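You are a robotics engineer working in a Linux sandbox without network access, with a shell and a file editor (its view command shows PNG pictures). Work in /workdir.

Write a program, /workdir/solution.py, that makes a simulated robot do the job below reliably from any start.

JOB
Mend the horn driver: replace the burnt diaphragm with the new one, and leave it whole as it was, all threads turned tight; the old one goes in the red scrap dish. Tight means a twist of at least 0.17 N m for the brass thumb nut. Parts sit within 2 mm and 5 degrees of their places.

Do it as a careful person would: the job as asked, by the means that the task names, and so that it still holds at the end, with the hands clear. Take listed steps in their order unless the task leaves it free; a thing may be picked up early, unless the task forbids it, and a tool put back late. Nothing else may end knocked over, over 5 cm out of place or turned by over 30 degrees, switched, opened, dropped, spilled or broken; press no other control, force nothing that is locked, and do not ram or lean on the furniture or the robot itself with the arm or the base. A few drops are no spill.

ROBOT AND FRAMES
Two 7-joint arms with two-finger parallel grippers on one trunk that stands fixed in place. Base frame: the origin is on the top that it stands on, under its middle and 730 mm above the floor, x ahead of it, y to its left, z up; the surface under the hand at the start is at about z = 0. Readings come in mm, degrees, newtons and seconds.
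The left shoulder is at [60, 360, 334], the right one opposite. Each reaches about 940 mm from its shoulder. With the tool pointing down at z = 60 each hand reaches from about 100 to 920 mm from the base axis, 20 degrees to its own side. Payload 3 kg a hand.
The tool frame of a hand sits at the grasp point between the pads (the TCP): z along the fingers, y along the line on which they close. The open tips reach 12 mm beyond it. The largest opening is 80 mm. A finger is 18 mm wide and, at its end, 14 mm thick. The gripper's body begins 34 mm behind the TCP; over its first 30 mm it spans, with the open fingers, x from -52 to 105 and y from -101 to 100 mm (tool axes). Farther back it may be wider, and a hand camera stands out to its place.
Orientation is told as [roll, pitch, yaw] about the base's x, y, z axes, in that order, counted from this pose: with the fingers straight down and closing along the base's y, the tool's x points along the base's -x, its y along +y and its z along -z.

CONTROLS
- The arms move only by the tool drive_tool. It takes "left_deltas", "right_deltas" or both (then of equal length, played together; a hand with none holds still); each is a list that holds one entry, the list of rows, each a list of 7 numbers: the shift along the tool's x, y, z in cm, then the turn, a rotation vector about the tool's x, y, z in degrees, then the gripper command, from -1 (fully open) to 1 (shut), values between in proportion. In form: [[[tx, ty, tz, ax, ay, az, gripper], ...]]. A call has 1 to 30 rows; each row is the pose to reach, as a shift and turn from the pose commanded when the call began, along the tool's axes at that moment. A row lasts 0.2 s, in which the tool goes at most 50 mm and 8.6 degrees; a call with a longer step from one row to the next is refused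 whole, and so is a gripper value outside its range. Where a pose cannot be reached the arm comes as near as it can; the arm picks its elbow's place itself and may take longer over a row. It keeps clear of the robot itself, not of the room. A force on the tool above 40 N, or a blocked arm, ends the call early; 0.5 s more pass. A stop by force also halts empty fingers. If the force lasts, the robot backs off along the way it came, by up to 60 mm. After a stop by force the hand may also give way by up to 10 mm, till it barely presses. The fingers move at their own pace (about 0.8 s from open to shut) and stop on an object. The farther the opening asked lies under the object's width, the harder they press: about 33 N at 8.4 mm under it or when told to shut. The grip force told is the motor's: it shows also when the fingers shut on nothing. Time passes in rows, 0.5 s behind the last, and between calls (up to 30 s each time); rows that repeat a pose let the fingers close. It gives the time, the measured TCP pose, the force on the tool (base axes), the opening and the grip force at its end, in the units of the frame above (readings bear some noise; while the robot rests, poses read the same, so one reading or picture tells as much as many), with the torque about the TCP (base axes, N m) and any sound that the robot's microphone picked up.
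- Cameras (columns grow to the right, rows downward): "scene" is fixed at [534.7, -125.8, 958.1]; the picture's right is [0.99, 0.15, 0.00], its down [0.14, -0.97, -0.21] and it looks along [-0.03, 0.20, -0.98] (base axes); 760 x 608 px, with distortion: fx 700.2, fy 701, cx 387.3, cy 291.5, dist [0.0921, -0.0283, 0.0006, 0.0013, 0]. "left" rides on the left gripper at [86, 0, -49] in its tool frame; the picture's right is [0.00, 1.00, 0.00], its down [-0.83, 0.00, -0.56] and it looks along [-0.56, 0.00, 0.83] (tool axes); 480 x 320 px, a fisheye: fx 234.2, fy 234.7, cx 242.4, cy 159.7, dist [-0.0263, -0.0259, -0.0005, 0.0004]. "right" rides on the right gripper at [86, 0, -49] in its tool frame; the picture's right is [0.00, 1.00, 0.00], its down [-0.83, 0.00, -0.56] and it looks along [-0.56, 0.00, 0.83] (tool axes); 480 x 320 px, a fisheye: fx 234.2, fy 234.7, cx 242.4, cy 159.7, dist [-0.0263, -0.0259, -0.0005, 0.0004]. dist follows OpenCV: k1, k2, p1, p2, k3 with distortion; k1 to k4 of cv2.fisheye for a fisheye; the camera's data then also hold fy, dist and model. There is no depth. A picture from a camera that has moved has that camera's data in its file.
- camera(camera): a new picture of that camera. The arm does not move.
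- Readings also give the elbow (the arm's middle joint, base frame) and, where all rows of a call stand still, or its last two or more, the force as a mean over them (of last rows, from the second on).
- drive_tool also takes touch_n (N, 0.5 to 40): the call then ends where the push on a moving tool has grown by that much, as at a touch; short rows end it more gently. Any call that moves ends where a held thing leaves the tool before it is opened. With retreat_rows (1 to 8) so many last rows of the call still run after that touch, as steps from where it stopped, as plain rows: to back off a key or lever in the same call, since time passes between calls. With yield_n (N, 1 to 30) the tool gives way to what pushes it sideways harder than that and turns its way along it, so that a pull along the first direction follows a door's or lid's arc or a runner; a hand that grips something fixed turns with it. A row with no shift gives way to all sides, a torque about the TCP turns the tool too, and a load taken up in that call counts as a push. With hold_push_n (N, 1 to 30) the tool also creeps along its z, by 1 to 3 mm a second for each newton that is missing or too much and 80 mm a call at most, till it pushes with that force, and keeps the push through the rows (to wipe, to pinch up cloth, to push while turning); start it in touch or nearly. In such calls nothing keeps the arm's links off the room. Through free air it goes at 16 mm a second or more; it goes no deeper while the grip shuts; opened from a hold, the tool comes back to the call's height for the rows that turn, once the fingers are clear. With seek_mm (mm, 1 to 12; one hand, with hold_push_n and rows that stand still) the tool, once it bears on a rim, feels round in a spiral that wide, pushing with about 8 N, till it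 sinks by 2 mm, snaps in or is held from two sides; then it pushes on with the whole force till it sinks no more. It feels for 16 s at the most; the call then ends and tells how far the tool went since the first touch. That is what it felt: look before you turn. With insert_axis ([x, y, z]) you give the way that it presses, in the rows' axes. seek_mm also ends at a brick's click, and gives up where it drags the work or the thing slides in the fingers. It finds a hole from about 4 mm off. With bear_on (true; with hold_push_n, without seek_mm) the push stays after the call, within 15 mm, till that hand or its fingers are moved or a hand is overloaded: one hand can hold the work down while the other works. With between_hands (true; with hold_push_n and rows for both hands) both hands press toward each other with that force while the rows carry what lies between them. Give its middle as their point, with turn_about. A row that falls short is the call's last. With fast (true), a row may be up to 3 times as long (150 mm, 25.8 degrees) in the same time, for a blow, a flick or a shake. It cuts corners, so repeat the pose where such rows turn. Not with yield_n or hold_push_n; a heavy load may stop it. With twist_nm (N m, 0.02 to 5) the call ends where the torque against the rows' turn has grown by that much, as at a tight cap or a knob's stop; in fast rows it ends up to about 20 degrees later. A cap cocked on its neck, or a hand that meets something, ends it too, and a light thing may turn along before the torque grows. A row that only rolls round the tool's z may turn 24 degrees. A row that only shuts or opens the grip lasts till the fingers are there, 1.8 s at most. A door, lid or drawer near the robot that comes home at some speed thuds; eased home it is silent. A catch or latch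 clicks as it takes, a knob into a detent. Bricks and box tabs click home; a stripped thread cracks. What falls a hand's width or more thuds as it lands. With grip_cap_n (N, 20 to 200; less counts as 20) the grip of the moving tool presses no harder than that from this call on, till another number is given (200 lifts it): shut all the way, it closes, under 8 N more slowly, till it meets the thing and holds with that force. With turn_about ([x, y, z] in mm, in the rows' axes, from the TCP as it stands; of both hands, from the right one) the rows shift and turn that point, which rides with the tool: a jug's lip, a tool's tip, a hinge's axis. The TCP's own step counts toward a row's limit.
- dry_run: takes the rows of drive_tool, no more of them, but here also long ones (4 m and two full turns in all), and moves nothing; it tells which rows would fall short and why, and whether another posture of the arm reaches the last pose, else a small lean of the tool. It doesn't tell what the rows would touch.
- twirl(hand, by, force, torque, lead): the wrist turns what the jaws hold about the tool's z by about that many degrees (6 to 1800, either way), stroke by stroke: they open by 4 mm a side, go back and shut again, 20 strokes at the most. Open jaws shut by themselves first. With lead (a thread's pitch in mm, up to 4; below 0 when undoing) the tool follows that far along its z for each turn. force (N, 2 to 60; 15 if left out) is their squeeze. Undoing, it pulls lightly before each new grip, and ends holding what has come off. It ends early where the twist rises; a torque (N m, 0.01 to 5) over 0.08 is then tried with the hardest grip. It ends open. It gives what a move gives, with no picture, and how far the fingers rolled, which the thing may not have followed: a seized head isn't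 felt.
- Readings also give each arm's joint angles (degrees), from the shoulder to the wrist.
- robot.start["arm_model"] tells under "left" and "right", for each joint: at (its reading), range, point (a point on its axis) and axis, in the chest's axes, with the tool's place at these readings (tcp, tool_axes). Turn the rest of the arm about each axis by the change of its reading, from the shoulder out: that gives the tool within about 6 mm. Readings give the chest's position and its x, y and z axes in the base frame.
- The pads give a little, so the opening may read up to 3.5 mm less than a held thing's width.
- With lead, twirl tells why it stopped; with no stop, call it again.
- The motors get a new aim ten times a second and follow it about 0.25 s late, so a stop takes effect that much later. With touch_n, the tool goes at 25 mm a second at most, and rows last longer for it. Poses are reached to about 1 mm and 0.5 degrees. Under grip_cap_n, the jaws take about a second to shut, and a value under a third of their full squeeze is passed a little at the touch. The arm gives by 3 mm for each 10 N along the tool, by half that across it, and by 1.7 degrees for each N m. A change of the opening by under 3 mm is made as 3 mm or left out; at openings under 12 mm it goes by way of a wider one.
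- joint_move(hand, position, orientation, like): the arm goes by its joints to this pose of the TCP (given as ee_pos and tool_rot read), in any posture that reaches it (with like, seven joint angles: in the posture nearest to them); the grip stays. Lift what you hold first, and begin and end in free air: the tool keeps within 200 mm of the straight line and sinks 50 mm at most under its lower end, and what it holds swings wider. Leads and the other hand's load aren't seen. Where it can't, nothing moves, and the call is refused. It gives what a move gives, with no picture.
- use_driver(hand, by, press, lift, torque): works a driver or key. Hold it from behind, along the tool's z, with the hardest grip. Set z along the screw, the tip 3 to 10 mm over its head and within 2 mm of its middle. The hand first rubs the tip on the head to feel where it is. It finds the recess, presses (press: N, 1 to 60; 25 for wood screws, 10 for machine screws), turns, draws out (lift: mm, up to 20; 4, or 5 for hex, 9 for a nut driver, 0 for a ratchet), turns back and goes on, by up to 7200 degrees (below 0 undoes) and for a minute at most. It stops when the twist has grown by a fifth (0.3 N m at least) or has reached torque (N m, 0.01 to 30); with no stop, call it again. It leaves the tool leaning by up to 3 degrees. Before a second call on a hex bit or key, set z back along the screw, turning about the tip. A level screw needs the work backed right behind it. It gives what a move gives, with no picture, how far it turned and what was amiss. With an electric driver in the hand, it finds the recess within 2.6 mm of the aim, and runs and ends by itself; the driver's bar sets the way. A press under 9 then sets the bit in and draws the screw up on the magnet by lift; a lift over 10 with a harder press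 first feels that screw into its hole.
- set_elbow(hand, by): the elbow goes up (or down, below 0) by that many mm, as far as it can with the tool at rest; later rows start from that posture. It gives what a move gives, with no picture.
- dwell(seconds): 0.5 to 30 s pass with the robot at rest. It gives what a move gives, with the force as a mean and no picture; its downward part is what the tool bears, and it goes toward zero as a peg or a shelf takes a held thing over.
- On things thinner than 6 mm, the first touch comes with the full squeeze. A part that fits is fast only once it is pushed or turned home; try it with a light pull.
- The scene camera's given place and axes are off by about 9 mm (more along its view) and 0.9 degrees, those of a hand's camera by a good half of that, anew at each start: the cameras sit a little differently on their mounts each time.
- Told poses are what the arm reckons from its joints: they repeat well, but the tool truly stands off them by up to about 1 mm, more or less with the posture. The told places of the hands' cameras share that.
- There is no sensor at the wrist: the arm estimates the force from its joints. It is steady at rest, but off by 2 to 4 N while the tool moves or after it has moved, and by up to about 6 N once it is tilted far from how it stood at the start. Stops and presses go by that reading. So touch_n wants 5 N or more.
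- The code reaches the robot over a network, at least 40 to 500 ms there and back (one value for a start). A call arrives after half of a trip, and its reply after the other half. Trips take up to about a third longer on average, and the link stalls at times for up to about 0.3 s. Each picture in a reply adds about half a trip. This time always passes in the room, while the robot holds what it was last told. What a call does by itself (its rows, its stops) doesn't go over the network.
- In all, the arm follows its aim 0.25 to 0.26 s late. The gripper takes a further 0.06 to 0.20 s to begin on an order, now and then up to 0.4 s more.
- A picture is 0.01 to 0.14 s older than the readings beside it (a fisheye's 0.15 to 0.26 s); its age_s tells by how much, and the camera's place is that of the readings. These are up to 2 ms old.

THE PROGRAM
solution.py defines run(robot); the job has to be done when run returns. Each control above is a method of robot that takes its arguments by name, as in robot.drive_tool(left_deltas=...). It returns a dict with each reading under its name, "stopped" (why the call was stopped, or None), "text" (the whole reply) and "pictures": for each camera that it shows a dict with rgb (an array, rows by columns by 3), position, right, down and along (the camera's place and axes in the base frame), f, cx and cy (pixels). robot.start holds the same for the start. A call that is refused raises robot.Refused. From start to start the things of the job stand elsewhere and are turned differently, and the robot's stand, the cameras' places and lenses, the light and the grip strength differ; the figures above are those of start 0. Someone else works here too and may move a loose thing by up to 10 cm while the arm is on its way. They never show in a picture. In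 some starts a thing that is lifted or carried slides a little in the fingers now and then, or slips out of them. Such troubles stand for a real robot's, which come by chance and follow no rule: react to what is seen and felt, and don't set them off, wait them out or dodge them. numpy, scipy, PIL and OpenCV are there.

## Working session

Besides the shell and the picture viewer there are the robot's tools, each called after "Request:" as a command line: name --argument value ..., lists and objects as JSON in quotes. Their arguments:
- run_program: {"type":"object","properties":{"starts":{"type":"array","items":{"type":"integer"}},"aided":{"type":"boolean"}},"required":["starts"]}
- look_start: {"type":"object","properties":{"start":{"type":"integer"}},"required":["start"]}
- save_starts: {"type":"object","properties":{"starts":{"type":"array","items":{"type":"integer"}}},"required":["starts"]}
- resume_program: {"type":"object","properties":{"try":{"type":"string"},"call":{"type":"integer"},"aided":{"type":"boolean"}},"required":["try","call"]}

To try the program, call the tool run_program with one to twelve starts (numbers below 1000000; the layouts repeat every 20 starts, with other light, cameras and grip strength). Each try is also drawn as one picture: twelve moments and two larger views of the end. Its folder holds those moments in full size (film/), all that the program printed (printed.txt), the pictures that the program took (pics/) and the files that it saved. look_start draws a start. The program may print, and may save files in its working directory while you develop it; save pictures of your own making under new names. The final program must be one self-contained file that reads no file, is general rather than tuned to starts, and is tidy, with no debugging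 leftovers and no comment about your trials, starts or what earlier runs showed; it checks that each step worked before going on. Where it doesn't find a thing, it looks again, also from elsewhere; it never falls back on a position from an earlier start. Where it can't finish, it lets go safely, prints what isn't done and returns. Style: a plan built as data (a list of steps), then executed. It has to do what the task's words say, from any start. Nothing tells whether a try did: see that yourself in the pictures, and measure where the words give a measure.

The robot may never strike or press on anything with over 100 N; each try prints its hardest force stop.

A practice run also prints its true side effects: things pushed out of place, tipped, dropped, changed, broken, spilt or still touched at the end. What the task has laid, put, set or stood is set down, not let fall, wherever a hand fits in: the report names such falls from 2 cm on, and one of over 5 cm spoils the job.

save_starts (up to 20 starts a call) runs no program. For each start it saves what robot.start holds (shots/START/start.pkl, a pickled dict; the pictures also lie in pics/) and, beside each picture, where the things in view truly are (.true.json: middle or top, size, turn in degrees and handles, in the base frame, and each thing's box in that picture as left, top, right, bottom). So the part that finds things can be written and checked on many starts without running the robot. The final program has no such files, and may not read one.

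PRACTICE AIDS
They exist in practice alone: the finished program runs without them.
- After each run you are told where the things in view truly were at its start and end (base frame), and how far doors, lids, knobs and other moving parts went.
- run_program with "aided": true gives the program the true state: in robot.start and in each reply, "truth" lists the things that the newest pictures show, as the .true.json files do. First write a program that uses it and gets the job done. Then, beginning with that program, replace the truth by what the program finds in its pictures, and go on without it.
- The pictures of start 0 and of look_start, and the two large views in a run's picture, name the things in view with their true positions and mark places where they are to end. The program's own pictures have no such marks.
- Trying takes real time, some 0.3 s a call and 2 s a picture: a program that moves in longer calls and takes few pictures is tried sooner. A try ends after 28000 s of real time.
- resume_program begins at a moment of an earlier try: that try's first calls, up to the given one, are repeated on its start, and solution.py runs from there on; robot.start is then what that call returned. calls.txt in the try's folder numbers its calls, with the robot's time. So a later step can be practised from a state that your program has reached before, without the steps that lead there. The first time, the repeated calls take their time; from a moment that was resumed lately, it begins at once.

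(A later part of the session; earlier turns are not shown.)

```bash
cd /workdir/dev; cat p1_vision.py
```

```text
"""Replace the burnt diaphragm of the horn driver.

The right hand does the work, guided by its camera. The left one only helps to
turn over a part that has fallen upside down.

Lengths are in mm, angles in degrees. A pose is [x, y, z, yaw, lean_x, lean_y]:
a place, a turn about the upright axis, then a lean (a rotation vector about the
base's x and y). A part's pose is that of the middle of its foot; the hand's is
that of its grasp point, with x ahead (away from its camera), y along the jaws
and z up.
"""
from dataclasses import dataclass, replace
from itertools import product

import cv2
import numpy as np
from scipy.optimize import least_squares
from scipy.spatial.transform import Rotation

X, Y, Z, YAW, LEAN_X, LEAN_Y = range(6)
TOOL_AXES = np.diag([-1.0, 1.0, -1.0])


class Trouble(Exception):
    """Something did not go as planned; the step may be tried again."""


# ---------------------------------------------------------------- geometry

def axes_of(pose):
    lean = Rotation.from_rotvec([pose[LEAN_X], pose[LEAN_Y], 0], degrees=True)
    return (lean * Rotation.from_euler("z", pose[YAW], degrees=True)).as_matrix()


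def to_base(pose, points):
    return np.asarray(points, float) @ axes_of(pose).T + pose[:3]


def to_local(pose, points):
    return (np.asarray(points, float) - pose[:3]) @ axes_of(pose)


def pose_of(place, axes):
    up = axes[:, Z]
    side = np.hypot(up[X], up[Y]) + 1e-9
    lean = np.array([-up[Y], up[X], 0]) * np.degrees(np.arctan2(side, up[Z])) / side
    level = Rotation.from_rotvec(-lean, degrees=True).as_matrix() @ axes
    return np.r_[place, np.degrees(np.arctan2(level[Y, X], level[X, X])), lean[:2]]


def seen_from(frame, pose):
    """The pose in the frame of another."""
    return pose_of(to_local(frame, pose[:3]), axes_of(frame).T @ axes_of(pose))


def carried(frame, pose):
    """The pose in the base frame of a thing that has the given one in another frame."""
    result = pose_of(to_base(frame, pose[:3]), axes_of(frame) @ axes_of(pose))
    return turned_to(result, nearest_turn(result[YAW], frame[YAW] + pose[YAW], 360))


def upright(place, z, yaw):
    return np.array([place[X], place[Y], z, yaw, 0.0, 0.0])


def shifted(pose, x=0.0, y=0.0, z=0.0):
    """The pose moved along its own axes."""
    return np.r_[to_base(pose, [x, y, z]), pose[3:]]


def raised(pose, z):
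    return np.r_[pose[:2], z, pose[3:]]


def pitched(pose, angle):
    """The pose leant about its own y."""
    return carried(pose, np.array([0, 0, 0, 0, 0, angle], float))


def turned_to(pose, yaw):
    return np.r_[pose[:3], yaw, pose[4:]]


def apart(a, b):
    return np.hypot(a[X] - b[X], a[Y] - b[Y])


def tilt_of(pose):
    return np.hypot(pose[LEAN_X], pose[LEAN_Y])


def nearest_turn(yaw, wanted, period):
    return wanted + (yaw - wanted + period / 2) % period - period / 2


def grid_around(place, radius, step):
    ticks = np.arange(-radius, radius + step / 2, step)
    return np.stack(np.meshgrid(place[X] + ticks, place[Y] + ticks), -1)


def at_height(grid, z):
    return np.concatenate([grid, np.broadcast_to(z, grid.shape[:-1])[..., None]], -1)


def disc(radius, z, inner=0.0, step=2.0):
    grid = grid_around((0, 0), radius, step)
    distance = np.linalg.norm(grid, axis=-1)
    return at_height(grid[(distance >= inner) & (distance <= radius)], z)


# ---------------------------------------------------------------- the things

# A colour is told by three tones: log(R/G), log(G/B) and log brightness.
WOOD_OVER_MAT = np.array([0.35, 0.20, 0.37])
GREY_TONES = np.array([-0.135, -0.25])
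# The span of each tone for each material, counted from the board's wood. Two reds differ
# most in a fourth number: the first tone less the second.
MATERIALS = {
    "wood": ((-0.08, 0.08), (-0.12, 0.15), (-1.0, 1.0)),
    "mat": ((-0.60, -0.26), (-0.45, -0.05), (-1.5, 1.0)),
    "brass": ((-0.10, 0.35), (0.28, 2.00), (-2.0, 1.0)),
    "ring": ((0.27, 0.90), (-0.25, 0.45), (-1.5, 1.0), (0.26, 0.65)),
    "dish": ((0.33, 1.30), (-0.50, 0.08), (-1.8, 1.0), (0.65, 2.00)),
    "felt": ((-0.21, -0.06), (-0.36, -0.14), (-0.6, 1.0)),
    "black": ((-0.28, 0.00), (-0.60, -0.17), (-3.0, -0.6)),
    "scorched": ((-0.40, 0.60), (-0.60, 0.40), (-4.0, -1.15)),
    "paper": ((-0.22, -0.04), (-0.40, -0.10), (-0.9, 1.0)),
    "grey": ((-0.26, -0.04), (-0.60, -0.15), (-3.0, 1.0)),
}


@dataclass(frozen=True)
class Shape:
    """What a thing looks like, in its own frame."""
    patches: tuple      # rings of colour: material, z, inner and outer radius, weight
    rims: tuple = ()    # round edges: x, y, radius, z, side seen, channel, its sign inside
    solids: tuple = ()  # cylinders that hide edges: x, y, radius, bottom, top
    period: float = 0   # the turn after which it looks the same; 0 if it is round
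    least: float = 0.4  # the colour score from which a place is worth a closer look

    @property
    def core(self):
        return replace(self, rims=tuple(rim for rim in self.rims if rim[:2] == (0, 0)), period=0)


@dataclass(frozen=True)
class Kind:
    """A loose part: its looks, how it is held and where it sits in the driver."""
    shape: Shape
    radius: float
    height: float
    grip_z: float          # the grasp point over its foot
    seat_z: float          # its foot over the table when it rests in the driver
    entry_z: float         # its foot where it first meets the driver
    boss: float = 0.0      # how far the middle of its underside stands out
    squash: float = 0.0    # how far a soft part gives in the grip
    play: float = 0.0      # how far it can lie off the middle of its seat
    top_rims: tuple = ()   # rims to go by on the bench, where shadow swallows its lower edge
    hollow: tuple = ()     # rims that show only when it lies upside down
    underside: tuple = ()  # two rings (radius, z); how much lighter the first is when upside down

    @property
    def middle(self):
        return (self.boss + self.height) / 2

    @property
    def solids(self):
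        return self.shape.solids or ((0, 0, self.radius, 0, self.height),)

    def lying_shape(self, upturned):
        rims = self.top_rims or self.shape.rims
        return replace(self.shape, rims=rims + self.hollow if upturned else rims)


BOARD_TOP, BOARD_HALF, BOARD_MIDDLE = 9.0, (275.0, 110.0), (0.0, -5.0)
DISH_FLOOR, DISH_RIM, DISH_HALF = 13.0, 31.0, (47.5, 65.0)
PLATE_TOP, COVER_TOP, STUD_TOP, STUD_X = 55.0, 79.0, 92.0, 39.0
BASE_TOP, BASE_HALF, LEAFLET_TOP = 17.0, 52.0, 265.0
THREAD_PITCH, THREAD_TURNS = 1.0, 6.0
STUDS = (-STUD_X, STUD_X)

MAGNET = Shape(
    patches=(("grey", PLATE_TOP, 25, 44, 0.5), ("wood", BOARD_TOP, 85, 100, 0.5)),
    rims=((0, 0, 48.1, 54.7, "all", "pale", 1),
          *((x, y, 2.75, 17.5, "all", "light", 1) for x in (-44, 44) for y in (-44, 44))),
    solids=((0, 0, 48, 17, PLATE_TOP), (0, 0, 27, PLATE_TOP, COVER_TOP),
            *((x, 0, 9, PLATE_TOP, COVER_TOP) for x in STUDS),
            *((x, 0, 12, COVER_TOP, 93) for x in STUDS)),
    period=90, least=0.65)
WHOLE_DRIVER = replace(
    MAGNET, period=180,
    rims=(*MAGNET.rims, (0, 0, 26.85, 78.7, "far", "light", -1),
          *((x, 0, 12.2, 93, "far", "yellow", 1) for x in STUDS),
          *((x, 0, 3.25, 93, "all", "light", -1) for x in STUDS)))
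DISH = Shape(patches=(("dish", 22, 26, 42, 1.0), ("dish", 22, 88, 98, -1.0)), least=0.5)

NUT = Kind(
    Shape(patches=(("brass", 10, 4, 11, 1.0), ("brass", 10, 19, 25, -1.0)),
          rims=((0, 0, 12.15, 14, "far", "yellow", 1), (0, 0, 3.15, 14, "all", "light", -1),
                (0, 0, 12.0, 3, "near", "yellow", 1)), least=0.3),
    radius=12.2, height=14, grip_z=14, boss=3,
    seat_z=COVER_TOP + THREAD_PITCH * THREAD_TURNS, entry_z=STUD_TOP)
COVER = Kind(
    Shape(patches=(("black", 18, 0, 24, 1.0), ("black", 18, 36, 50, -1.0)),
          rims=((0, 0, 26.8, 24, "far", "drab", 1), (0, 0, 26.8, 0, "near", "drab", 1),
                *((x, 0, 8.85, 24, "far", "drab", 1) for x in STUDS),
                *((x, 0, 8.85, 0, "near", "drab", 1) for x in STUDS),
                *((x, 0, 3.2, 24, "all", "light", -1) for x in STUDS)),
          solids=((0, 0, 26.8, 0, 24.6),
                  *((x * k, 0, r, 0, 24.6) for x in STUDS for k, r in ((1, 8.8), (0.75, 8.5)))),
          period=180),
    radius=26.8, height=24, grip_z=18, seat_z=PLATE_TOP, entry_z=STUD_TOP,
    hollow=((0, 0, 23.7, 24, "all", "light", -1),), underside=((25, 24), (20, 24), 0.35))
PAD = Kind(
    Shape(patches=(("felt", 9, 0, 17, 1.0), ("felt", 9, 26, 32, -0.6)),
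          rims=((0, 0, 20, 12, "far", None, 1), (0, 0, 20, 3, "near", "tint", -1))),
    radius=20.1, height=12, grip_z=15.5, seat_z=63, entry_z=66, boss=3, squash=16, play=2,
    top_rims=((0, 0, 20.1, 12, "all", "pale", 1),), underside=((11, 15), (17, 12), 0.04))
DIAPHRAGM = Kind(
    Shape(patches=(("ring", 13, 13, 21, 1.0), ("ring", 13, 29, 35, -1.0)),
          rims=((0, 0, 22, 17, "far", "warm", 1), (0, 0, 21.5, 6, "near", "warm", 1),
                (0, 0, 15.4, 17, "all", None, 1)), least=0.3),
    radius=22, height=17, grip_z=18.5, seat_z=49, entry_z=PLATE_TOP, boss=6)

# The hand: how far its tips reach, and the edge of a tip as its camera sees it.
TIP_REACH = 12.0
FINGER_HALF, FINGER_THICK, TIP_EDGE_Z = 9.0, 14.0, -8.9
BODY_X, BODY_HALF, BODY_Z = (-105.0, 52.0), 101.0, 34.0


# ---------------------------------------------------------------- seeing

SEEN, WELL_SEEN = 0.5, 0.75  # the share of an outline that must show; one that leaves no doubt


def sample(image, pixels):
    pixels = pixels.astype(np.float32)
    return cv2.remap(image, pixels[..., 0], pixels[..., 1], cv2.INTER_LINEAR,
                     borderMode=cv2.BORDER_REPLICATE)


class Camera:
    """What has been learnt about a camera: its true seat, and the green mat's colour in it."""

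    def __init__(self):
        self.mount = np.zeros(6)
        self.mat = None

    def balance(self, tones):
        """The tones counted from those of the board's wood."""
        some = tones[::3, ::3].reshape(-1, 3)
        if self.mat is None:
            lit = some[some[:, 2] > 3.3]
            green = lit[:, 1] - 2 * lit[:, 0]
            self.mat = np.median(lit[green > np.percentile(green, 85)], axis=0)
        for width in (0.10, 0.07, 0.07):
            alike = np.linalg.norm(some[:, :2] - self.mat[:2], axis=1) < width
            if alike.mean() > 0.03:
                self.mat = np.median(some[alike], axis=0)
        return (tones - self.mat - WOOD_OVER_MAT).astype(np.float32)


class View:
    """One picture; for the hand's camera, with the hand's pose, opening and load (kind, pose)."""

    def __init__(self, picture, camera, hand=None, opening=0.0, load=None):
        self.picture, self.camera = picture, camera
        self.hand, self.opening, self.load = hand, opening, load
        axes = np.array([picture["right"], picture["down"], picture["along"]], float).T
        self.axes = Rotation.from_matrix(axes).as_matrix()
        self.rgb = cv2.GaussianBlur(picture["rgb"].astype(np.float32), (0, 0), 0.6)
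        red, green, blue = np.log(self.rgb + 5).transpose(2, 0, 1)
        light = np.log(self.rgb.mean(2) + 5)
        self.tones = camera.balance(np.dstack([red - green, green - blue, light]))
        tint = np.linalg.norm(self.tones[..., :2] - GREY_TONES, axis=2).astype(np.float32)
        self.channels = {"yellow": green - blue, "warm": red - blue, "light": light,
                         "tint": tint, "pale": light - 4 * tint, "drab": -light - 2 * tint}

    def frame(self):
        mount = self.camera.mount
        turn = Rotation.from_rotvec(mount[3:], degrees=True).as_matrix()
        return self.picture["position"] + self.axes @ mount[:3], self.axes @ turn

    def project(self, points):
        eye, axes = self.frame()
        x, y, z = np.moveaxis((points - eye) @ axes, -1, 0)
        picture, k = self.picture, self.picture["dist"]
        if picture["model"] == "fisheye":
            side = np.hypot(x, y) + 1e-9
            angle = np.arctan2(side, z)
            gain = angle * np.polyval([k[3], k[2], k[1], k[0], 1], angle ** 2) / side
        else:
            gain = np.polyval([k[4], k[1], k[0], 1], np.minimum((x * x + y * y) / z ** 2, 1)) / z
        return np.stack([picture["cx"] + picture["f"] * gain * x,
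                         picture["cy"] + picture["fy"] * gain * y], -1)

    def sees(self, points):
        """Which points lie in the picture and are not behind the fingers or their load."""
        height, width = self.rgb.shape[:2]
        pixels = self.project(points)
        seen = np.all((pixels > 3) & (pixels < (width - 4, height - 4)), -1)
        if self.hand is None:
            return seen
        seen &= np.linalg.norm(pixels - (width / 2, height / 2), axis=-1) < 0.47 * width
        eye = to_local(self.hand, self.frame()[0])
        rays = to_local(self.hand, points) - eye

        def crossing(x):
            share = (x - eye[X]) / np.maximum(rays[..., X], 1e-6)
            return share < 1, eye[Y] + share * rays[..., Y], eye[Z] + share * rays[..., Z]

        for x in (-FINGER_HALF, FINGER_HALF):
            behind, y, z = crossing(x)
            seen &= ~(behind & (z > TIP_EDGE_Z - 2) & (np.abs(y) > self.opening / 2 - 1))
        seen &= crossing(0.0)[2] < 18
        if self.load is not None:
            kind, pose = self.load
            local, eye = to_local(pose, points).reshape(-1, 3), to_local(pose, self.frame()[0])
            for x, y, radius, bottom, top in kind.solids:
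                hidden = blocked(local, eye, (x, y, radius + 2, bottom - 7, top))
                seen &= ~hidden.reshape(seen.shape)
        return seen

    def share_of(self, material, points):
        """How much each point of a grid looks like the material, from 0 to 1."""
        tones = sample(self.tones, self.project(points))
        low, high = np.array(MATERIALS[material]).T
        tones = np.dstack([tones, tones[..., 0] - tones[..., 1]])[..., :len(low)]
        inside = np.minimum(tones - low, high - tones) / (0.06, 0.08, 0.3, 0.08)[:len(low)]
        return (np.clip(inside + 0.5, 0, 1).prod(-1) * self.sees(points)).astype(np.float32)


def spots(views, shape, place, radius, levels):
    """Poses near the place where the colours suit a thing with its foot at one of the levels."""
    step = 2.0 if radius < 250 else 3.0
    grid = grid_around(place, radius + max(patch[3] for patch in shape.patches), step)
    scores = np.zeros((len(levels), *grid.shape[:2]), np.float32)
    for material, z, inner, outer, weight in shape.patches:
        distance = np.linalg.norm(grid_around((0, 0), step * np.ceil(outer / step), step), axis=-1)
        ring = ((distance >= inner) & (distance <= outer)).astype(np.float32)
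        for score, level in zip(scores, levels):
            share = np.mean([view.share_of(material, at_height(grid, level + z))
                             for view in views], axis=0)
            score += weight * cv2.filter2D(share, -1, ring / ring.sum())
    scores[:, np.linalg.norm(grid - place[:2], axis=-1) > radius] = 0
    found = []
    while scores.max() > shape.least and len(found) < 5:
        layer, row, column = np.unravel_index(scores.argmax(), scores.shape)
        found.append(upright(grid[row, column], levels[layer], place[YAW]))
        scores[:, np.linalg.norm(grid - grid[row, column], axis=-1) < 2 * shape.patches[0][3]] = 0
    return found


def coloured(views, pose, material, z, inner, outer):
    """How much a ring at that height of a thing looks like the material, in the best view."""
    points = to_base(pose, disc(outer, z, inner))[None]
    return max(view.share_of(material, points).sum() / max(view.sees(points).sum(), 20)
               for view in views)


def is_bare(view, pose, material, radius):
    """Whether no blot of another colour shows on the material round the place."""
    grid = grid_around((0, 0), radius, 2.0)
    points = to_base(pose, at_height(grid, 0))
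    other = view.sees(points) & (view.share_of(material, points) < 0.1)
    other &= np.linalg.norm(grid, axis=-1) <= radius
    return cv2.blur(other.astype(np.float32), (5, 5)).max() < 0.7


def lighter(views, pose, ring, other):
    """How much lighter one ring (radius, z) on a thing looks than another, as a log."""
    angles = np.linspace(0, 2 * np.pi, 36, endpoint=False)
    points = to_base(pose, [at_height(radius * np.c_[np.cos(angles), np.sin(angles)], z)
                            for radius, z in (ring, other)])
    lights = [sample(view.channels["light"], view.project(points)) for view in views]
    return np.mean([np.median(first - second) for first, second in lights])


def outline(shape, eye):
    """Points on the rims in sight from the eye, their outward normals and their rims' numbers."""
    rims = []
    for number, (x, y, radius, z, side, _, _) in enumerate(shape.rims):
        angles = np.linspace(0, 2 * np.pi, int(np.clip(2.5 * radius, 20, 90)), endpoint=False)
        normal = np.stack([np.cos(angles), np.sin(angles), 0 * angles], 1)
        point = np.array([x, y, z]) + radius * normal
        near, over = ((eye - point) * normal).sum(1) > 0, eye[Z] > z
        keep = {"near": near == over, "far": near != over, "all": np.full(len(near), over)}[side]
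        beside = point + (0, 0, 1) if side == "all" else point + 0.8 * normal
        if abs(eye[Z] - z) < 0.5 * np.linalg.norm(eye):
            normal[:, Z] = {"near": -1, "far": 1, "all": 0}[side]
        rims.append((point, normal, np.full(len(keep), number), beside, keep))
    points, normals, numbers, beside, keep = map(np.concatenate, zip(*rims))
    for solid in shape.solids:
        keep &= ~blocked(beside, eye, solid)
    return points[keep], normals[keep], numbers[keep]


def blocked(points, eye, solid):
    x, y, radius, bottom, top = solid
    rays, start = eye - points, points[:, :2] - (x, y)
    low, high = np.sort(np.clip([(z - points[:, Z]) / rays[:, Z] for z in (bottom, top)], 0, 1), 0)
    closest = -(start * rays[:, :2]).sum(1) / ((rays[:, :2] ** 2).sum(1) + 1e-9)
    passing = start + np.clip(closest, low, high)[:, None] * rays[:, :2]
    return (np.linalg.norm(passing, axis=1) < radius) & (points[:, Z] < top - 0.5)


class Edges:
    """The edges that a picture shows within reach (in pixels) of where model points should be."""

    def __init__(self, view, pose, points, tangents, normals, cues, reach):
        self.view, self.points = view, points
        pixels = view.project(to_base(pose, points))
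        along = view.project(to_base(pose, points + 0.1 * tangents)) - pixels
        along /= np.linalg.norm(along, axis=1)[:, None] + 1e-12
        across = along[:, ::-1] * (1, -1)
        outward = view.project(to_base(pose, points + 0.1 * normals)) - pixels
        across *= np.sign((outward * across).sum(1))[:, None]
        steps = np.arange(-reach - 3, reach + 3.25, 0.5)
        lines = pixels[:, None] + across[:, None] * steps[:, None]

        def profile(image, rows):
            return sum(sample(image, lines[rows] + k * along[rows, None]) for k in (-1, 0, 1)) / 3

        every = np.arange(len(points))
        slope = np.linalg.norm(np.gradient(profile(view.rgb, every), 0.5, axis=1), axis=2)
        contrast = slope / 60
        for name, image in view.channels.items():
            rows = [row for row in every if cues[row][0] == name]
            if rows:
                values = profile(image, rows) * np.array([[cues[row][1]] for row in rows])
                contrast[rows, 2:-2] = values[:, :-4] - values[:, 4:]
        nearness = np.exp(-0.5 * (steps / (0.8 * reach)) ** 2) * (np.abs(steps) <= reach)
        best = np.clip((contrast * nearness).argmax(1), 6, len(steps) - 7)
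        strength = contrast[every, best]
        window = np.arange(-2, 3)
        best = best + slope[every[:, None], best[:, None] + window].argmax(1) - 2
        peak = slope[every[:, None], best[:, None] + window]
        peak = peak - peak.min(1)[:, None] + 1e-6
        self.offsets = steps[best] + 0.5 * (peak @ window) / peak.sum(1)
        self.found, self.across = pixels + across * self.offsets[:, None], across
        self.weights = np.clip(strength / 0.15, 0, 1) * (strength > 0.05)

    def misfit(self, pose):
        gaps = self.view.project(to_base(pose, self.points)) - self.found
        return (gaps * self.across).sum(1) * self.weights

    def hits(self, within):
        return (np.abs(self.offsets) < within) & (self.weights > 0)


def edges_of(views, shape, pose, reach, pinch=1.0):
    """The edges of a thing in each view that shows some of it; pinch narrows it along its y."""
    result = []
    for view in views:
        points, normals, numbers = outline(shape, to_local(pose, view.frame()[0]))
        tangents = np.cross((0, 0, 1), normals) * (1, pinch, 1)
        points = points * (1, pinch, 1)
        seen = view.sees(to_base(pose, points))
        if seen.any():
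            cues = [shape.rims[number][5:] for number in numbers[seen]]
            result.append(
                Edges(view, pose, points[seen], tangents[seen], normals[seen], cues, reach))
    return result


def support(views, shape, pose, within=1.2, pinch=1.0):
    """The share of a thing's outline that shows where the pose puts it, in the poorest view."""
    edges = edges_of(views, shape, pose, within + 1, pinch)
    if len(edges) < len(views):
        return 0.0
    return min(each.hits(within).sum() / max(len(each.points), 30) for each in edges)


def solve(misfit, count, softness):
    """The change of so many numbers that makes the misfit least, heeding outliers little."""
    return least_squares(lambda change: np.r_[misfit(change), 0.01 * change], np.zeros(count),
                         loss="cauchy", f_scale=softness, max_nfev=12).x


def changed(pose, free, change):
    pose = np.array(pose, float)
    pose[list(free)] += change
    return pose


def fit(views, shape, pose, free, reaches=(5, 3, 2)):
    """The pose that lays the thing's outline on the pictures; only the free numbers change."""
    for reach in reaches:
        edges = edges_of(views, shape, pose, reach)
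        if edges:
            pose = changed(pose, free, solve(
                lambda change: np.concatenate(
                    [each.misfit(changed(pose, free, change)) for each in edges]),
                len(free), reach / 4))
    return pose


def fit_roughly(views, shape, pose, radius, rise):
    """The pose moved, by up to radius sideways and rise in height, to the strongest outline."""
    shifts = np.concatenate([disc(radius, z, step=1.5) for z in np.arange(-rise, rise + 1, 3.0)])
    scores = np.zeros(len(shifts))
    for view in views:
        points, normals, numbers = outline(shape, to_local(pose, view.frame()[0]))
        for number, (*_, channel, sign) in enumerate(shape.rims):
            rows = np.flatnonzero((numbers == number) & view.sees(to_base(pose, points)))[::2]
            if channel and rows.size:
                inside, outside = (
                    sample(view.channels[channel], view.project(
                        to_base(pose, points[rows] + side * normals[rows]) + shifts[:, None]))
                    for side in (-1.3, 1.3))
                scores += np.tanh(sign * (inside - outside) / 0.15).sum(1)
    return np.r_[pose[:3] + shifts[scores.argmax()], pose[3:]]


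def fit_middle(views, shape, pose, radius, rise):
    """Fit the place of a thing by the rims round its axis."""
    pose = fit_roughly(views, shape.core, pose, radius, rise)
    return fit(views, shape.core, pose, (X, Y, Z), (3, 2))


def fit_turn(views, shape, pose, radius, rise):
    """Fit a thing that is not round: first its middle, then its turn, then both."""
    pose = fit_middle(views, shape, pose, radius, rise)
    yaws = pose[YAW] + np.arange(-shape.period / 2, shape.period / 2, 3.0)
    pose[YAW] = max(yaws, key=lambda yaw: support(views, shape, turned_to(pose, yaw), 2.5))
    return fit(views, shape, pose, (X, Y, Z, YAW))


def fit_lying(views, shape, pose, tilts):
    """Fit a loose part, trying the tilts every way; also tell how much of its outline shows."""
    free, core = (X, Y, Z, LEAN_X, LEAN_Y), shape.core
    leans = [pose[4:]] + [tilt * np.array([np.cos(angle), np.sin(angle)]) for tilt in tilts
                          for angle in np.linspace(0, 2 * np.pi, 4 + tilt // 10, endpoint=False)]
    middle = to_base(pose, (0, 0, shape.patches[0][1]))
    fits = []
    for lean in leans:
        guess = shifted(np.r_[middle, pose[YAW], lean], z=-shape.patches[0][1])
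        guess = fit(views, core, fit_roughly(views, core, guess, 10, 9), free)
        fits.append((guess, support(views, core, guess)))
        if fits[-1][1] > WELL_SEEN:
            break
    if shape.period:
        poses = [fit(views, shape, fit_turn(views, shape, guess, 3, 3), (*free, YAW))
                 for guess, _ in sorted(fits, key=lambda each: -each[1])[:4]]
        fits = [(each, support(views, shape, each)) for each in poses]
    most = max(share for _, share in fits)
    return next((each, share) for each, share in fits if share > most - 0.03)


def tip_edges(view, reach):
    """The edges of both fingertips, which tie the camera to the hand."""
    points = np.array([(-FINGER_HALF, side * (view.opening / 2 + y), TIP_EDGE_Z)
                       for side in (-1, 1) for y in np.arange(3.0, 8.5, 0.5)])
    tangents, normals = (np.tile(axis, (len(points), 1)) for axis in ((0, 1, 0), (0, 0, -1)))
    return Edges(view, view.hand, points, tangents, normals, [("light", -1)] * len(points), reach)


def calibrate(views, poses):
    """Learn the hand camera's seat from views of the whole driver, each with its own fit."""
    camera, pose, free = views[0].camera, poses[0], (X, Y, Z, YAW)
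    for reach in (None, 5, 3, 2, 2):
        if reach is None:
            edges = [each for view, own in zip(views, poses)
                     for each in edges_of([view], WHOLE_DRIVER, own, 2)]
            tips = []
        else:
            edges = edges_of(views, WHOLE_DRIVER, pose, reach)
            tips = [tip_edges(view, 2 * reach) for view in views]
        mount = camera.mount

        def misfit(change):
            camera.mount = mount + change[4:]
            return np.concatenate([each.misfit(changed(pose, free, change[:4])) for each in edges]
                                  + [each.misfit(each.view.hand) for each in tips]
                                  + [0.05 * camera.mount, [0.3 * (pose[Z] + change[Z])]])

        change = solve(misfit, 10, (reach or 20) / 4)
        camera.mount, pose = mount + change[4:], changed(pose, free, change[:4])
    return pose


def dish_pose(view, place, level):
    """The dish as a whole red rectangle round the place, with y along its length; or None."""
    step, radius = 2.0, 150.0
    grid = at_height(grid_around(place, radius, step), level + DISH_RIM - 3)
    red = (view.share_of("dish", grid) > 0.4).astype(np.uint8)
    red = cv2.morphologyEx(red, cv2.MORPH_OPEN, np.ones((3, 3)))
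    contours, _ = cv2.findContours(red, cv2.RETR_EXTERNAL, cv2.CHAIN_APPROX_SIMPLE)
    if not contours:
        return None
    middle, size, angle = cv2.minAreaRect(max(contours, key=cv2.contourArea))
    if np.abs(np.sort(size) * step - 2 * np.array(DISH_HALF)).max() > 16:
        return None
    return upright(grid[0, 0, :2] + step * np.array(middle), level,
                   angle if size[0] < size[1] else angle + 90)


def tall_things(views, driver):
    """Points on what stands beside the board: the leaflet, which leans back from its foot."""
    step = 6.0
    grid = at_height(grid_around(driver, 450, step), driver[Z])
    paper = np.max([view.share_of("paper", grid) for view in views], axis=0) > 0.5
    paper = (paper & ~over_board(driver, grid, 25)).astype(np.uint8)
    paper = cv2.morphologyEx(paper, cv2.MORPH_OPEN, np.ones((3, 3)))
    paper = cv2.morphologyEx(paper, cv2.MORPH_CLOSE, np.ones((31, 31)))
    depth = step * cv2.distanceTransform(paper, cv2.DIST_L2, 3)
    return at_height(grid[..., :2], np.minimum(2.5 * depth, LEAFLET_TOP))[depth > 0]


def over_board(driver, points, margin=0.0):
    inside = np.abs(to_local(driver, points)[..., :2] - BOARD_MIDDLE) - BOARD_HALF
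    return inside.max(-1) < margin
```

```bash
cd /workdir/dev; sed -n 1,480p p2_job.py
```

```text
# ---------------------------------------------------------------- the arms

SHOULDER = (60.0, -360.0)     # the right one
WRIST_TURNS = (-95.0, 185.0)  # the right hand's usable yaws, counted from the arm's heading
WRIST_Z = 210.0               # the wrist over the grasp point
WRIST_REACH = (345.0, 780.0)  # how near to the shoulder and how far from it the wrist may be
LEFT_REST, RIGHT_REST = (520.0, 480.0, 420.0), (480.0, -480.0, 300.0)
FLAT, STEEP = 6.0, 45.0       # the tilt that counts as none; the most that the hand can follow


def heading_to(place):
    return np.degrees(np.arctan2(place[Y] - SHOULDER[Y], place[X] - SHOULDER[X]))


def usable_yaws(place, wanted, spacing):
    """Yaws so far apart that the wrist can take at the place, nearest to the wanted one first."""
    low, high = heading_to(place) + np.array(WRIST_TURNS)
    yaws = wanted + np.arange(-720, 720, spacing)
    return sorted(yaws[(yaws >= low) & (yaws <= high)], key=lambda yaw: abs(yaw - wanted))


def reach_of(hand):
    return apart(to_base(hand, (0, 0, WRIST_Z)), SHOULDER)


def cramp(hand):
    """How much farther out (or, below 0, in) the wrist would have to be to suit the elbow."""
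    return np.clip(reach_of(hand), *WRIST_REACH) - reach_of(hand)


def backbend(hand):
    """About how far a leaning hand tips back past the line of the forearm, with the elbow up."""
    forearm = 0.11 * (reach_of(hand) - WRIST_REACH[0]) + 0.15 * (hand[Z] - 50)
    lean = np.degrees((apart(hand, SHOULDER) - reach_of(hand)) / WRIST_Z)
    return max(0.0, lean - forearm) if tilt_of(hand) > FLAT else 0.0


def eased(hand):
    """An upright pose of the hand, leant from or to the shoulder where that eases the elbow."""
    heading = np.radians(heading_to(hand))
    lean = np.clip(np.degrees(cramp(hand) / WRIST_Z), -25, 25)
    return np.r_[hand[:4], -lean * np.sin(heading), lean * np.cos(heading)]


def alike(hand, other):
    """Whether two poses of the hand put the fingers in much the same places."""
    turn = axes_of(hand).T @ axes_of(other)
    return apart(hand, other) < 10 and abs(turn[Y, Y]) > 0.9 and turn[Z, Z] > 0.98


def crowding(hand, opening, points):
    """How far the points come into the room that the fingers and the gripper's body need."""
    x, y, z = to_local(hand, points).T
    fingers = np.max([abs(x) - FINGER_HALF, abs(y) - opening / 2 - FINGER_THICK,
                      -TIP_REACH - z], axis=0)
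    body = np.max([BODY_X[0] - x, x - BODY_X[1], abs(y) - BODY_HALF, BODY_Z - z], axis=0)
    return max(0.0, 5 - fingers.min(initial=5), 10 - body.min(initial=10))


class Arm:
    """One arm. It keeps the pose last commanded, its aim, since rows count from there."""

    def __init__(self, robot, side):
        self.robot, self.side, self.reply = robot, side, robot.start
        self.aim, self.asked_opening = self.pose, min(self.read("opening"), 80.0)
        self.easy_posture, self.elbow_out = list(self.read("joint angles")), False

    def read(self, name):
        return self.reply[f"{self.side}_{name}"]

    @property
    def pose(self):
        turn = Rotation.from_euler("xyz", self.read("tool_rot"), degrees=True)
        pose = pose_of(self.read("ee_pos"), turn.as_matrix())
        middle = heading_to(pose) + np.mean(WRIST_TURNS) if self.side == "right" else 0
        return turned_to(pose, nearest_turn(pose[YAW], middle, 360))

    def drive(self, path, **options):
        """Run through (pose, opening) pairs, one a row; tell whether nothing stopped the hand."""
        axes, turn, rows = axes_of(self.aim) @ TOOL_AXES, np.zeros(3), []
        for pose, opening in path:
            short = Rotation.from_matrix(axes.T @ axes_of(pose) @ TOOL_AXES).as_rotvec(degrees=True)
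            past_half_turn = np.linalg.norm(short - turn) > 90
            turn = short * (1 - 360 / np.linalg.norm(short)) if past_half_turn else short
            row = np.r_[(pose[:3] - self.aim[:3]) @ axes / 10, turn, 1 - opening / 40]
            rows.append(row.round(4).tolist())
        self.reply = self.robot.drive_tool(**{f"{self.side}_deltas": [rows]}, **options)
        self.aim, self.asked_opening = path[-1]
        if self.reply["stopped"] or "hold_push_n" in options:
            self.aim = self.pose
        return not self.reply["stopped"]

    def move(self, pose, step=30.0, **options):
        """Go straight to the pose at so many mm a row; tell whether nothing stopped the hand."""
        change = pose - self.aim
        count = max(np.linalg.norm(change[:3]) / step, (abs(change[YAW]) + tilt_of(change)) / 8)
        poses = [*np.linspace(self.aim, pose, int(count) + 2)[1:], pose]
        return all(self.drive([(each, self.asked_opening) for each in poses[k:k + 20]], **options)
                   for k in range(0, len(poses), 20))

    def swing(self, pose):
        """Go through free air by the joints, which leaves the wrist untwisted."""
        angles = Rotation.from_matrix(axes_of(pose)).as_euler("xyz", degrees=True)
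        try:
            self.reply = self.robot.joint_move(hand=self.side, position=pose[:3].tolist(),
                                               orientation=angles.tolist(), like=self.easy_posture)
        except self.robot.Refused:
            self.move(pose)
        self.aim = self.pose
        if np.linalg.norm((self.aim - pose)[:3]) > 10:
            raise Trouble(f"the {self.side} hand did not get where it was sent")

    def suit_elbow(self, pose):
        """Keep the elbow out to the side while the hand tips back, or the wrist would flip."""
        out = backbend(pose) > 0 or (self.elbow_out and tilt_of(self.aim) > FLAT)
        if out != self.elbow_out:
            self.reply = self.robot.set_elbow(hand=self.side, by=-150 if out else 300)
            self.elbow_out = out

    def settle(self, pose):
        """Take out what the hand falls short of the pose by."""
        for _ in range(2):
            if 0.4 < apart(self.pose, pose) < 3:
                self.aim = np.r_[self.pose[:2], self.aim[2:]]
                self.move(pose)

    def jaws(self, opening, **options):
        self.drive([(self.aim, min(opening, 80.0))], **options)

    def seek(self):
        """Feel round for the hole under what the hand bears on, and push it home."""
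        self.drive([(self.aim, self.asked_opening)] * 2, hold_push_n=8, seek_mm=4)

    def stroke(self, start, turn, rise, force, pace=23.5):
        """Open round a nut, wind back to the start yaw, grip with the force and turn it."""
        def rolled(pose, yaw, rise, pace):
            count = int(abs(yaw - pose[YAW]) / pace) + 1
            return np.linspace(pose, shifted(turned_to(pose, yaw), z=rise), count + 1)[1:]

        wide = 2 * NUT.radius + 10
        back = rolled(self.aim, start, 0.0, 23.5)
        forth = rolled(back[-1], start + turn, rise, pace)
        path = [(pose, wide) for pose in (self.aim, *back)]
        path += [(pose, 0.0) for pose in (back[-1], *forth)]
        if not self.drive(path, grip_cap_n=force):
            raise Trouble("the hand was stopped while turning a nut")

    def holds(self, kind):
        width = 2 * kind.radius
        return (width - kind.squash - 5 < self.read("opening") < np.hypot(width, kind.height) + 1
                and self.read("finger_force") > 3)


# ---------------------------------------------------------------- the job

CARRY_Z, SURVEY_Z = 135.0, 290.0
LIGHT_GRIP, HARD_GRIP = 21.0, 38.0
TIGHT_TWIST = 0.22                       # N m, with a margin over the 0.17 asked for
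PITCHES = (0, 10, -10, 20, -20, 30, 40)  # the camera leaves little room to pitch the hand back
# In the driver's frame: places to lay parts down, to pass them on and to search from.
SPARE_PLACES = ((-175, -25), (0, -170), (-100, -170), (100, -170))
MEETING_PLACE = (50, -150, 300)
LOOKOUTS = ((0, 0), (170, -60), (-130, -60), (280, 0))
# Views for calibration: the yaw from the arm's heading, the hand's height, its pitch.
CALIBRATION_VIEWS = ((0, 220, 0), (-90, 160, 0), (0, 140, 0), (0, 150, -20), (90, 150, 0))


@dataclass(eq=False)
class Part:
    name: str
    kind: Kind
    aside: tuple = ()        # where it waits meanwhile, in the driver's frame
    seat_x: float = 0.0      # where it belongs on the line through the studs
    beneath: str = ""        # the part that it could jolt by falling on the driver
    shiny: bool = None       # whether its dome shines, for a diaphragm
    pose: np.ndarray = None  # where it was last seen or put
    fallen: bool = False     # whether it fell there, so that it has to be set down anew
    dropped: bool = False    # whether it was ever dropped or lost, and so may lie any way up
    upturned: bool = False   # whether it lies upside down; the pose then goes by its rim
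    tried: tuple = ()        # the grasps tried since it was last held


class Job:
    """What is known of the bench, and the steps that the plan is made of."""

    def __init__(self, robot):
        self.robot = robot
        self.arm, self.left = Arm(robot, "right"), Arm(robot, "left")
        self.camera, self.scene_camera = Camera(), Camera()
        self.parts = {part.name: part for part in (
            Part("near nut", NUT, (-155, -88), -STUD_X), Part("far nut", NUT, (-113, -92), STUD_X),
            Part("cover", COVER, (-135, 50), beneath="felt pad"),
            Part("felt pad", PAD, (-122, -30)),
            Part("burnt diaphragm", DIAPHRAGM, shiny=False),
            Part("new diaphragm", DIAPHRAGM, shiny=True))}
        self.driver, self.dish, self.tall = None, None, np.zeros((0, 3))
        self.held, self.hold = None, None  # the part in the hand, and its pose in the hand's frame
        self.askew = False                 # whether it was taken at an angle
        self.jolted = False                # whether something has fallen on the driver
        self.clinging = False              # whether a part stayed on a finger when they opened
        self.slant = 0.0                   # the turn of the pictures, changed after a vain search

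    # ------------------------------------------------------------ moving about

    def move(self, pose, **options):
        arrived = self.arm.move(pose, **options)
        self.check_held()
        return arrived

    def check_held(self):
        if self.held is not None and not self.arm.holds(self.held.kind):
            part, self.held = self.held, None
            part.fallen = part.dropped = True
            part.pose = upright(self.arm.pose, self.driver[Z] + BOARD_TOP, self.arm.pose[YAW])
            self.jolted |= apart(part.pose, self.driver) < 100
            raise Trouble(f"the {part.name} slipped out of the fingers")

    def rise(self):
        if self.arm.aim[Z] < CARRY_Z - 1:
            self.move(raised(self.arm.aim, CARRY_Z), step=15)

    def travel(self, pose):
        """Go to a pose by way of the carrying height."""
        self.rise()
        self.arm.suit_elbow(pose)
        arrived = self.move(raised(pose, max(pose[Z], CARRY_Z)))
        if arrived and pose[Z] < CARRY_Z:
            arrived = self.move(pose, step=5, touch_n=10)
        if not arrived or np.linalg.norm((self.arm.pose - pose)[:3]) > 4:
            raise Trouble("the hand did not get where it was sent")

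    def obstacles(self, place, but):
        """The top points of each thing round the place."""
        ground = at_height(grid_around(place, 130, 4), self.driver[Z]).reshape(-1, 3)
        ground[over_board(self.driver, ground), Z] += BOARD_TOP
        base = at_height(grid_around((0, 0), BASE_HALF, 4), BASE_TOP).reshape(-1, 3)
        studs = np.array([(x, 0, z) for x in STUDS for z in (COVER_TOP, STUD_TOP)])
        things = [ground, self.tall, to_base(self.driver, np.r_[base, disc(48, PLATE_TOP)]),
                  to_base(self.driver, studs)]
        if self.dish is not None:
            tray = at_height(grid_around((0, 0), DISH_HALF[Y], 2.5), DISH_RIM).reshape(-1, 3)
            beyond = (np.abs(tray[:, :2]) - DISH_HALF).max(1)
            things.append(to_base(self.dish, tray[(beyond <= 0) & (beyond > -6)]))
        return things + [to_base(part.pose, np.concatenate([
            disc(radius, top) + (x, y, 0) for x, y, radius, _, top in part.kind.solids]))
            for part in self.lying(but)]

    def lying(self, but=None):
        return [part for part in self.parts.values()
                if part.pose is not None and part not in (but, self.held)]

    def roomiest(self, hands, opening, but=None, handicaps=None):
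        """Of some poses for the hand, best liked first, the one that keeps clearest of things."""
        things = self.obstacles(hands[0], but)
        handicaps = handicaps or 0.3 * np.arange(len(hands))
        costs = [sum(crowding(hand, opening, points) ** 2 for points in things)
                 + (cramp(hand) / 6) ** 2 + (backbend(hand) / 6) ** 2 for hand in hands]
        return hands[int(np.argmin(np.add(costs, handicaps)))]

    # ------------------------------------------------------------ looking

    def snap(self):
        picture = self.robot.camera(camera="right")["pictures"]["right"]
        load = None if self.held is None else (self.held.kind, carried(self.arm.pose, self.hold))
        return View(picture, self.camera, self.arm.pose, self.arm.read("opening"), load)

    def look(self, hand):
        self.rise()
        if self.held is None:
            self.arm.asked_opening = 80.0
        self.travel(hand)
        return self.snap()

    def look_before(self, hand):
        """A picture of the place where the hand is to go, from over it."""
        return self.look(eased(shifted(upright(hand, CARRY_Z, hand[YAW]), x=30)))

    def views_of(self, place, height=CARRY_Z):
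        """Two pictures of the place from different sides."""
        hands = [eased(shifted(upright(place, height, yaw), x=30))
                 for yaw in usable_yaws(place, self.driver[YAW] + self.slant, 30)]
        last = self.roomiest(hands, 80)
        others = [hand for hand in hands if 45 < abs(hand[YAW] - last[YAW]) < 135]
        first = self.roomiest(sorted(others, key=lambda hand: -hand[YAW]), 80)
        return [self.look(first), self.look(last)]

    def likely_places(self, shape, last):
        """Where a thing may be: where it was, then wherever its colours show from higher up."""
        if last is not None:
            yield last
        centre = self.driver if last is None else last
        lookouts = sorted((shifted(self.driver, x, y) for x, y in LOOKOUTS),
                          key=lambda lookout: apart(lookout, centre))
        tried = []
        for lookout in lookouts:
            for yaw in usable_yaws(lookout, self.driver[YAW] + self.slant, 180):
                view = self.look(eased(upright(lookout, 230, yaw)))
                found = spots([view], shape, lookout, 240, [self.driver[Z] + BOARD_TOP])
                for spot in sorted(found, key=lambda spot: apart(spot, centre)):
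                    standing = np.linalg.norm(self.tall[:, :2] - spot[:2], axis=1) < 20
                    new = all(apart(spot, old) > 15 for old in tried)
                    if new and not standing.any() and abs(cramp(spot)) < 70:
                        tried.append(spot)
                        yield spot

    def search(self, name, shape, last, levels, identify, height=CARRY_Z):
        """The pose of a thing and the pictures that show it; identify fits and judges guesses."""
        for place in self.likely_places(shape, last):
            views = self.views_of(place, height)
            guesses = [place] + spots(views, shape, place, 60, np.add(levels, self.driver[Z]))
            pose = next(identify(views, guesses), None)
            if pose is not None:
                self.slant = 0.0
                return pose, views
        self.slant = nearest_turn(self.slant + 70, 0, 180)
        raise Trouble(f"the {name} was not found")

    def find_driver(self):
        def identify(views, guesses):
            for guess in guesses:
                pose = fit_turn(views, MAGNET, turned_to(guess, self.driver[YAW]), 15, 0)
                pose = fit(views, MAGNET, raised(pose, self.driver[Z]), (X, Y, YAW), (3, 2))
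                if support(views, MAGNET, pose) > SEEN:
                    yield pose

        self.driver, views = self.search("driver", MAGNET, self.driver, [0], identify)
        return views

    def check_driver(self, view):
        """Update the driver's place from the picture; look for it anew if it is not there."""
        pose = fit([view], MAGNET, self.driver, (X, Y, YAW), (3, 2))
        if apart(pose, self.driver) < 1.5 and support([view], MAGNET, pose) > WELL_SEEN:
            self.driver = pose
        else:
            self.find_driver()

    def find_dish(self):
        def identify(views, guesses):
            poses = (dish_pose(view, guess, self.driver[Z])
                     for guess in guesses for view in views[::-1])
            return (pose for pose in poses if pose is not None)

        self.dish, _ = self.search("scrap dish", DISH, self.dish, [0], identify, height=190)

    def find(self, part):
        """Update where the part lies, and give the pictures that show it."""
        shape = part.kind.shape

        def identify(views, guesses):
            if any(apart(guess, self.seat_of(part)) < 12 for guess in guesses):
                self.driver = fit(views, MAGNET, self.driver, (X, Y, YAW))
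                pose = fit_middle(views, shape, self.seat_of(part), 4, 6)
                if (self.in_seat(part, pose) and support(views, shape.core, pose) > SEEN
                        and self.may_be(part, views, pose)):
                    yield self.at_rest(part, views, pose)
            tilts, least = ((25, 55, 85), SEEN) if part.dropped else ((25,), SEEN + 0.1)
            shapes = dict.fromkeys(map(part.kind.lying_shape, (False, part.dropped)))
            best = None
            for guess, lying in product(guesses, shapes):
                pose, share = fit_lying(views, lying, guess, tilts)
                if share > least and self.may_be(part, views, pose):
                    best, least = pose, share
                if least > WELL_SEEN:
                    break
            if best is not None:
                yield self.at_rest(part, views, best)

        try:
            part.pose, views = self.search(part.name, shape, part.pose, range(0, 100, 9), identify)
        except Trouble:
            part.dropped = True
            raise
        return views

    def may_be(self, part, views, pose):
        """Whether a fitted outline has the part's colours and is not that of its like."""
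        shares = [coloured([view], pose, *part.kind.shape.patches[0][:4]) for view in views]
        if not -10 < pose[Z] < 110 or max(shares) < 0.4 or min(shares) < 0.2:
            return False
        if part.shiny is not None:
            return part.shiny == (coloured(views, pose, "scorched", 12, 0, 10) < 0.5)
        return not any(other is not part and other.kind is part.kind
                       and apart(other.pose, pose) < other.kind.radius
                       for other in self.parts.values())

    def at_rest(self, part, views, pose):
        """A fitted pose made exact where the part lies flat, either way up, on something known."""
        steep = tilt_of(pose) > STEEP
        part.upturned = part.dropped and not steep and self.shows_underside(part.kind, views, pose)
        if steep:
            return pose
        levels = self.driver[Z] + np.array([0, BOARD_TOP, DISH_FLOOR, COVER_TOP, part.kind.seat_z])
        levels -= part.upturned * part.kind.boss
        level = levels[np.abs(levels - pose[Z]).argmin()]
        flat = upright(pose, level if abs(level - pose[Z]) < 2 else pose[Z], pose[YAW])
        flat, shape = self.refit(part, views, flat), part.kind.lying_shape(part.upturned)
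        leans = support(views, shape, pose) > support(views, shape, flat) + 0.08
        return pose if leans and tilt_of(pose) > FLAT else flat

    def shows_underside(self, kind, views, pose):
        """Upside down a part is shaded otherwise, or its rim sits lower by its boss."""
        if kind.underside:
            ring, other, least = kind.underside
            return lighter(views, pose, ring, other) > least
        ground = (COVER_TOP if pose[Z] > PLATE_TOP else DISH_FLOOR if self.in_dish(pose)
                  else BOARD_TOP if over_board(self.driver, pose[:3]) else 0)
        return abs(pose[Z] + kind.boss - self.driver[Z] - ground) < kind.boss / 2

    def shape_at(self, part, pose):
        """In the driver only a part's round middle stands out."""
        kind = part.kind
        return kind.shape.core if self.in_seat(part, pose) else kind.lying_shape(part.upturned)

    def refit(self, part, views, pose):
        shape = self.shape_at(part, pose)
        return fit(views, shape, pose, (X, Y, YAW) if shape.period else (X, Y), (3, 2))

    def seat_of(self, part):
        return shifted(self.driver, x=part.seat_x, z=part.kind.seat_z)

    def in_seat(self, part, pose):
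        """Whether the pose is the part's place; a nut may be anywhere on its thread."""
        seat, period = self.seat_of(part), part.kind.shape.period
        lowest = seat[Z] - (THREAD_PITCH * THREAD_TURNS if part.kind is NUT else 0)
        turn = nearest_turn(pose[YAW] - seat[YAW], 0, period) if period else 0
        return (apart(pose, seat) < 1.8 + part.kind.play and lowest - 3 < pose[Z] < seat[Z] + 2
                and tilt_of(pose) < FLAT and abs(turn) < 4)

    def in_dish(self, pose):
        return (self.dish is not None and pose[Z] < DISH_RIM
                and np.all(np.abs(to_local(self.dish, pose[:3])[:2]) < np.array(DISH_HALF) - 15))

    def is_seated(self, part):
        return self.in_seat(part, part.pose) and not part.upturned

    def is_propped(self, part):
        """Whether the part leans, or lies on something other than the bench or the dish."""
        return tilt_of(part.pose) > FLAT or part.pose[Z] > self.driver[Z] + DISH_FLOOR + 2

    # ------------------------------------------------------------ taking and putting

    def grasps(self, part):
        """Poses of the hand round the part, each with a handicap; square to it is best.

        The tips keep clear of what a rim rests on, lest they catch it while squeezing a soft part.
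        """
        kind, pose = part.kind, part.pose
        on_rim = part.upturned or (kind.squash and pose[Z] > DISH_FLOOR + 5)
        z = max(kind.grip_z, kind.boss + TIP_REACH + 2) if on_rim else kind.grip_z
        if kind.shape.period:
            yaws = usable_yaws(pose, nearest_turn(pose[YAW], self.driver[YAW], 180), 180)
        else:
            yaws = usable_yaws(pose, self.driver[YAW], 15)
        pitches = (0,) if self.is_seated(part) else PITCHES if tilt_of(pose) < STEEP else ()
        for rank, yaw in enumerate(yaws):
            for pitch in pitches:
                hand = pitched(shifted(turned_to(pose, yaw), z=z + min(abs(pitch) / 10, 2)), pitch)
                yield hand, 0.3 * rank + (20 + abs(pitch) / 4 if pitch else 0)
            for share in (0, 0.25, 0.5) if tilt_of(pose) > FLAT else ():
                hand = np.r_[to_base(pose, (0, 0, kind.middle)), yaw, share * pose[4:]]
                roll, pitch = np.radians(seen_from(hand, pose)[4:])
                lift = ((z - kind.middle) * np.cos(pitch) + 3 * abs(np.sin(pitch))
                        - 0.6 * kind.radius * abs(np.sin(roll)))
                yield shifted(hand, z=lift), 35 + (15 * roll) ** 2 + 5 * pitch

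    def reach_for(self, part, views):
        """Bring the open fingers round a part that the pictures show, after a closer look."""
        opening = min(2 * part.kind.radius + 16, 80)
        hands, handicaps = zip(*((hand, handicap + 50 * sum(alike(hand, old) for old in part.tried))
                                 for hand, handicap in self.grasps(part)))
        hand = self.roomiest(hands, opening, part, handicaps)
        part.tried += (hand,)
        grasp = seen_from(part.pose, hand)
        self.arm.asked_opening = opening
        self.travel(shifted(hand, z=28))
        view = self.snap()
        if support([view], self.shape_at(part, part.pose), part.pose, 3.0) < SEEN:
            raise Trouble(f"the {part.name} is no longer where it was")
```

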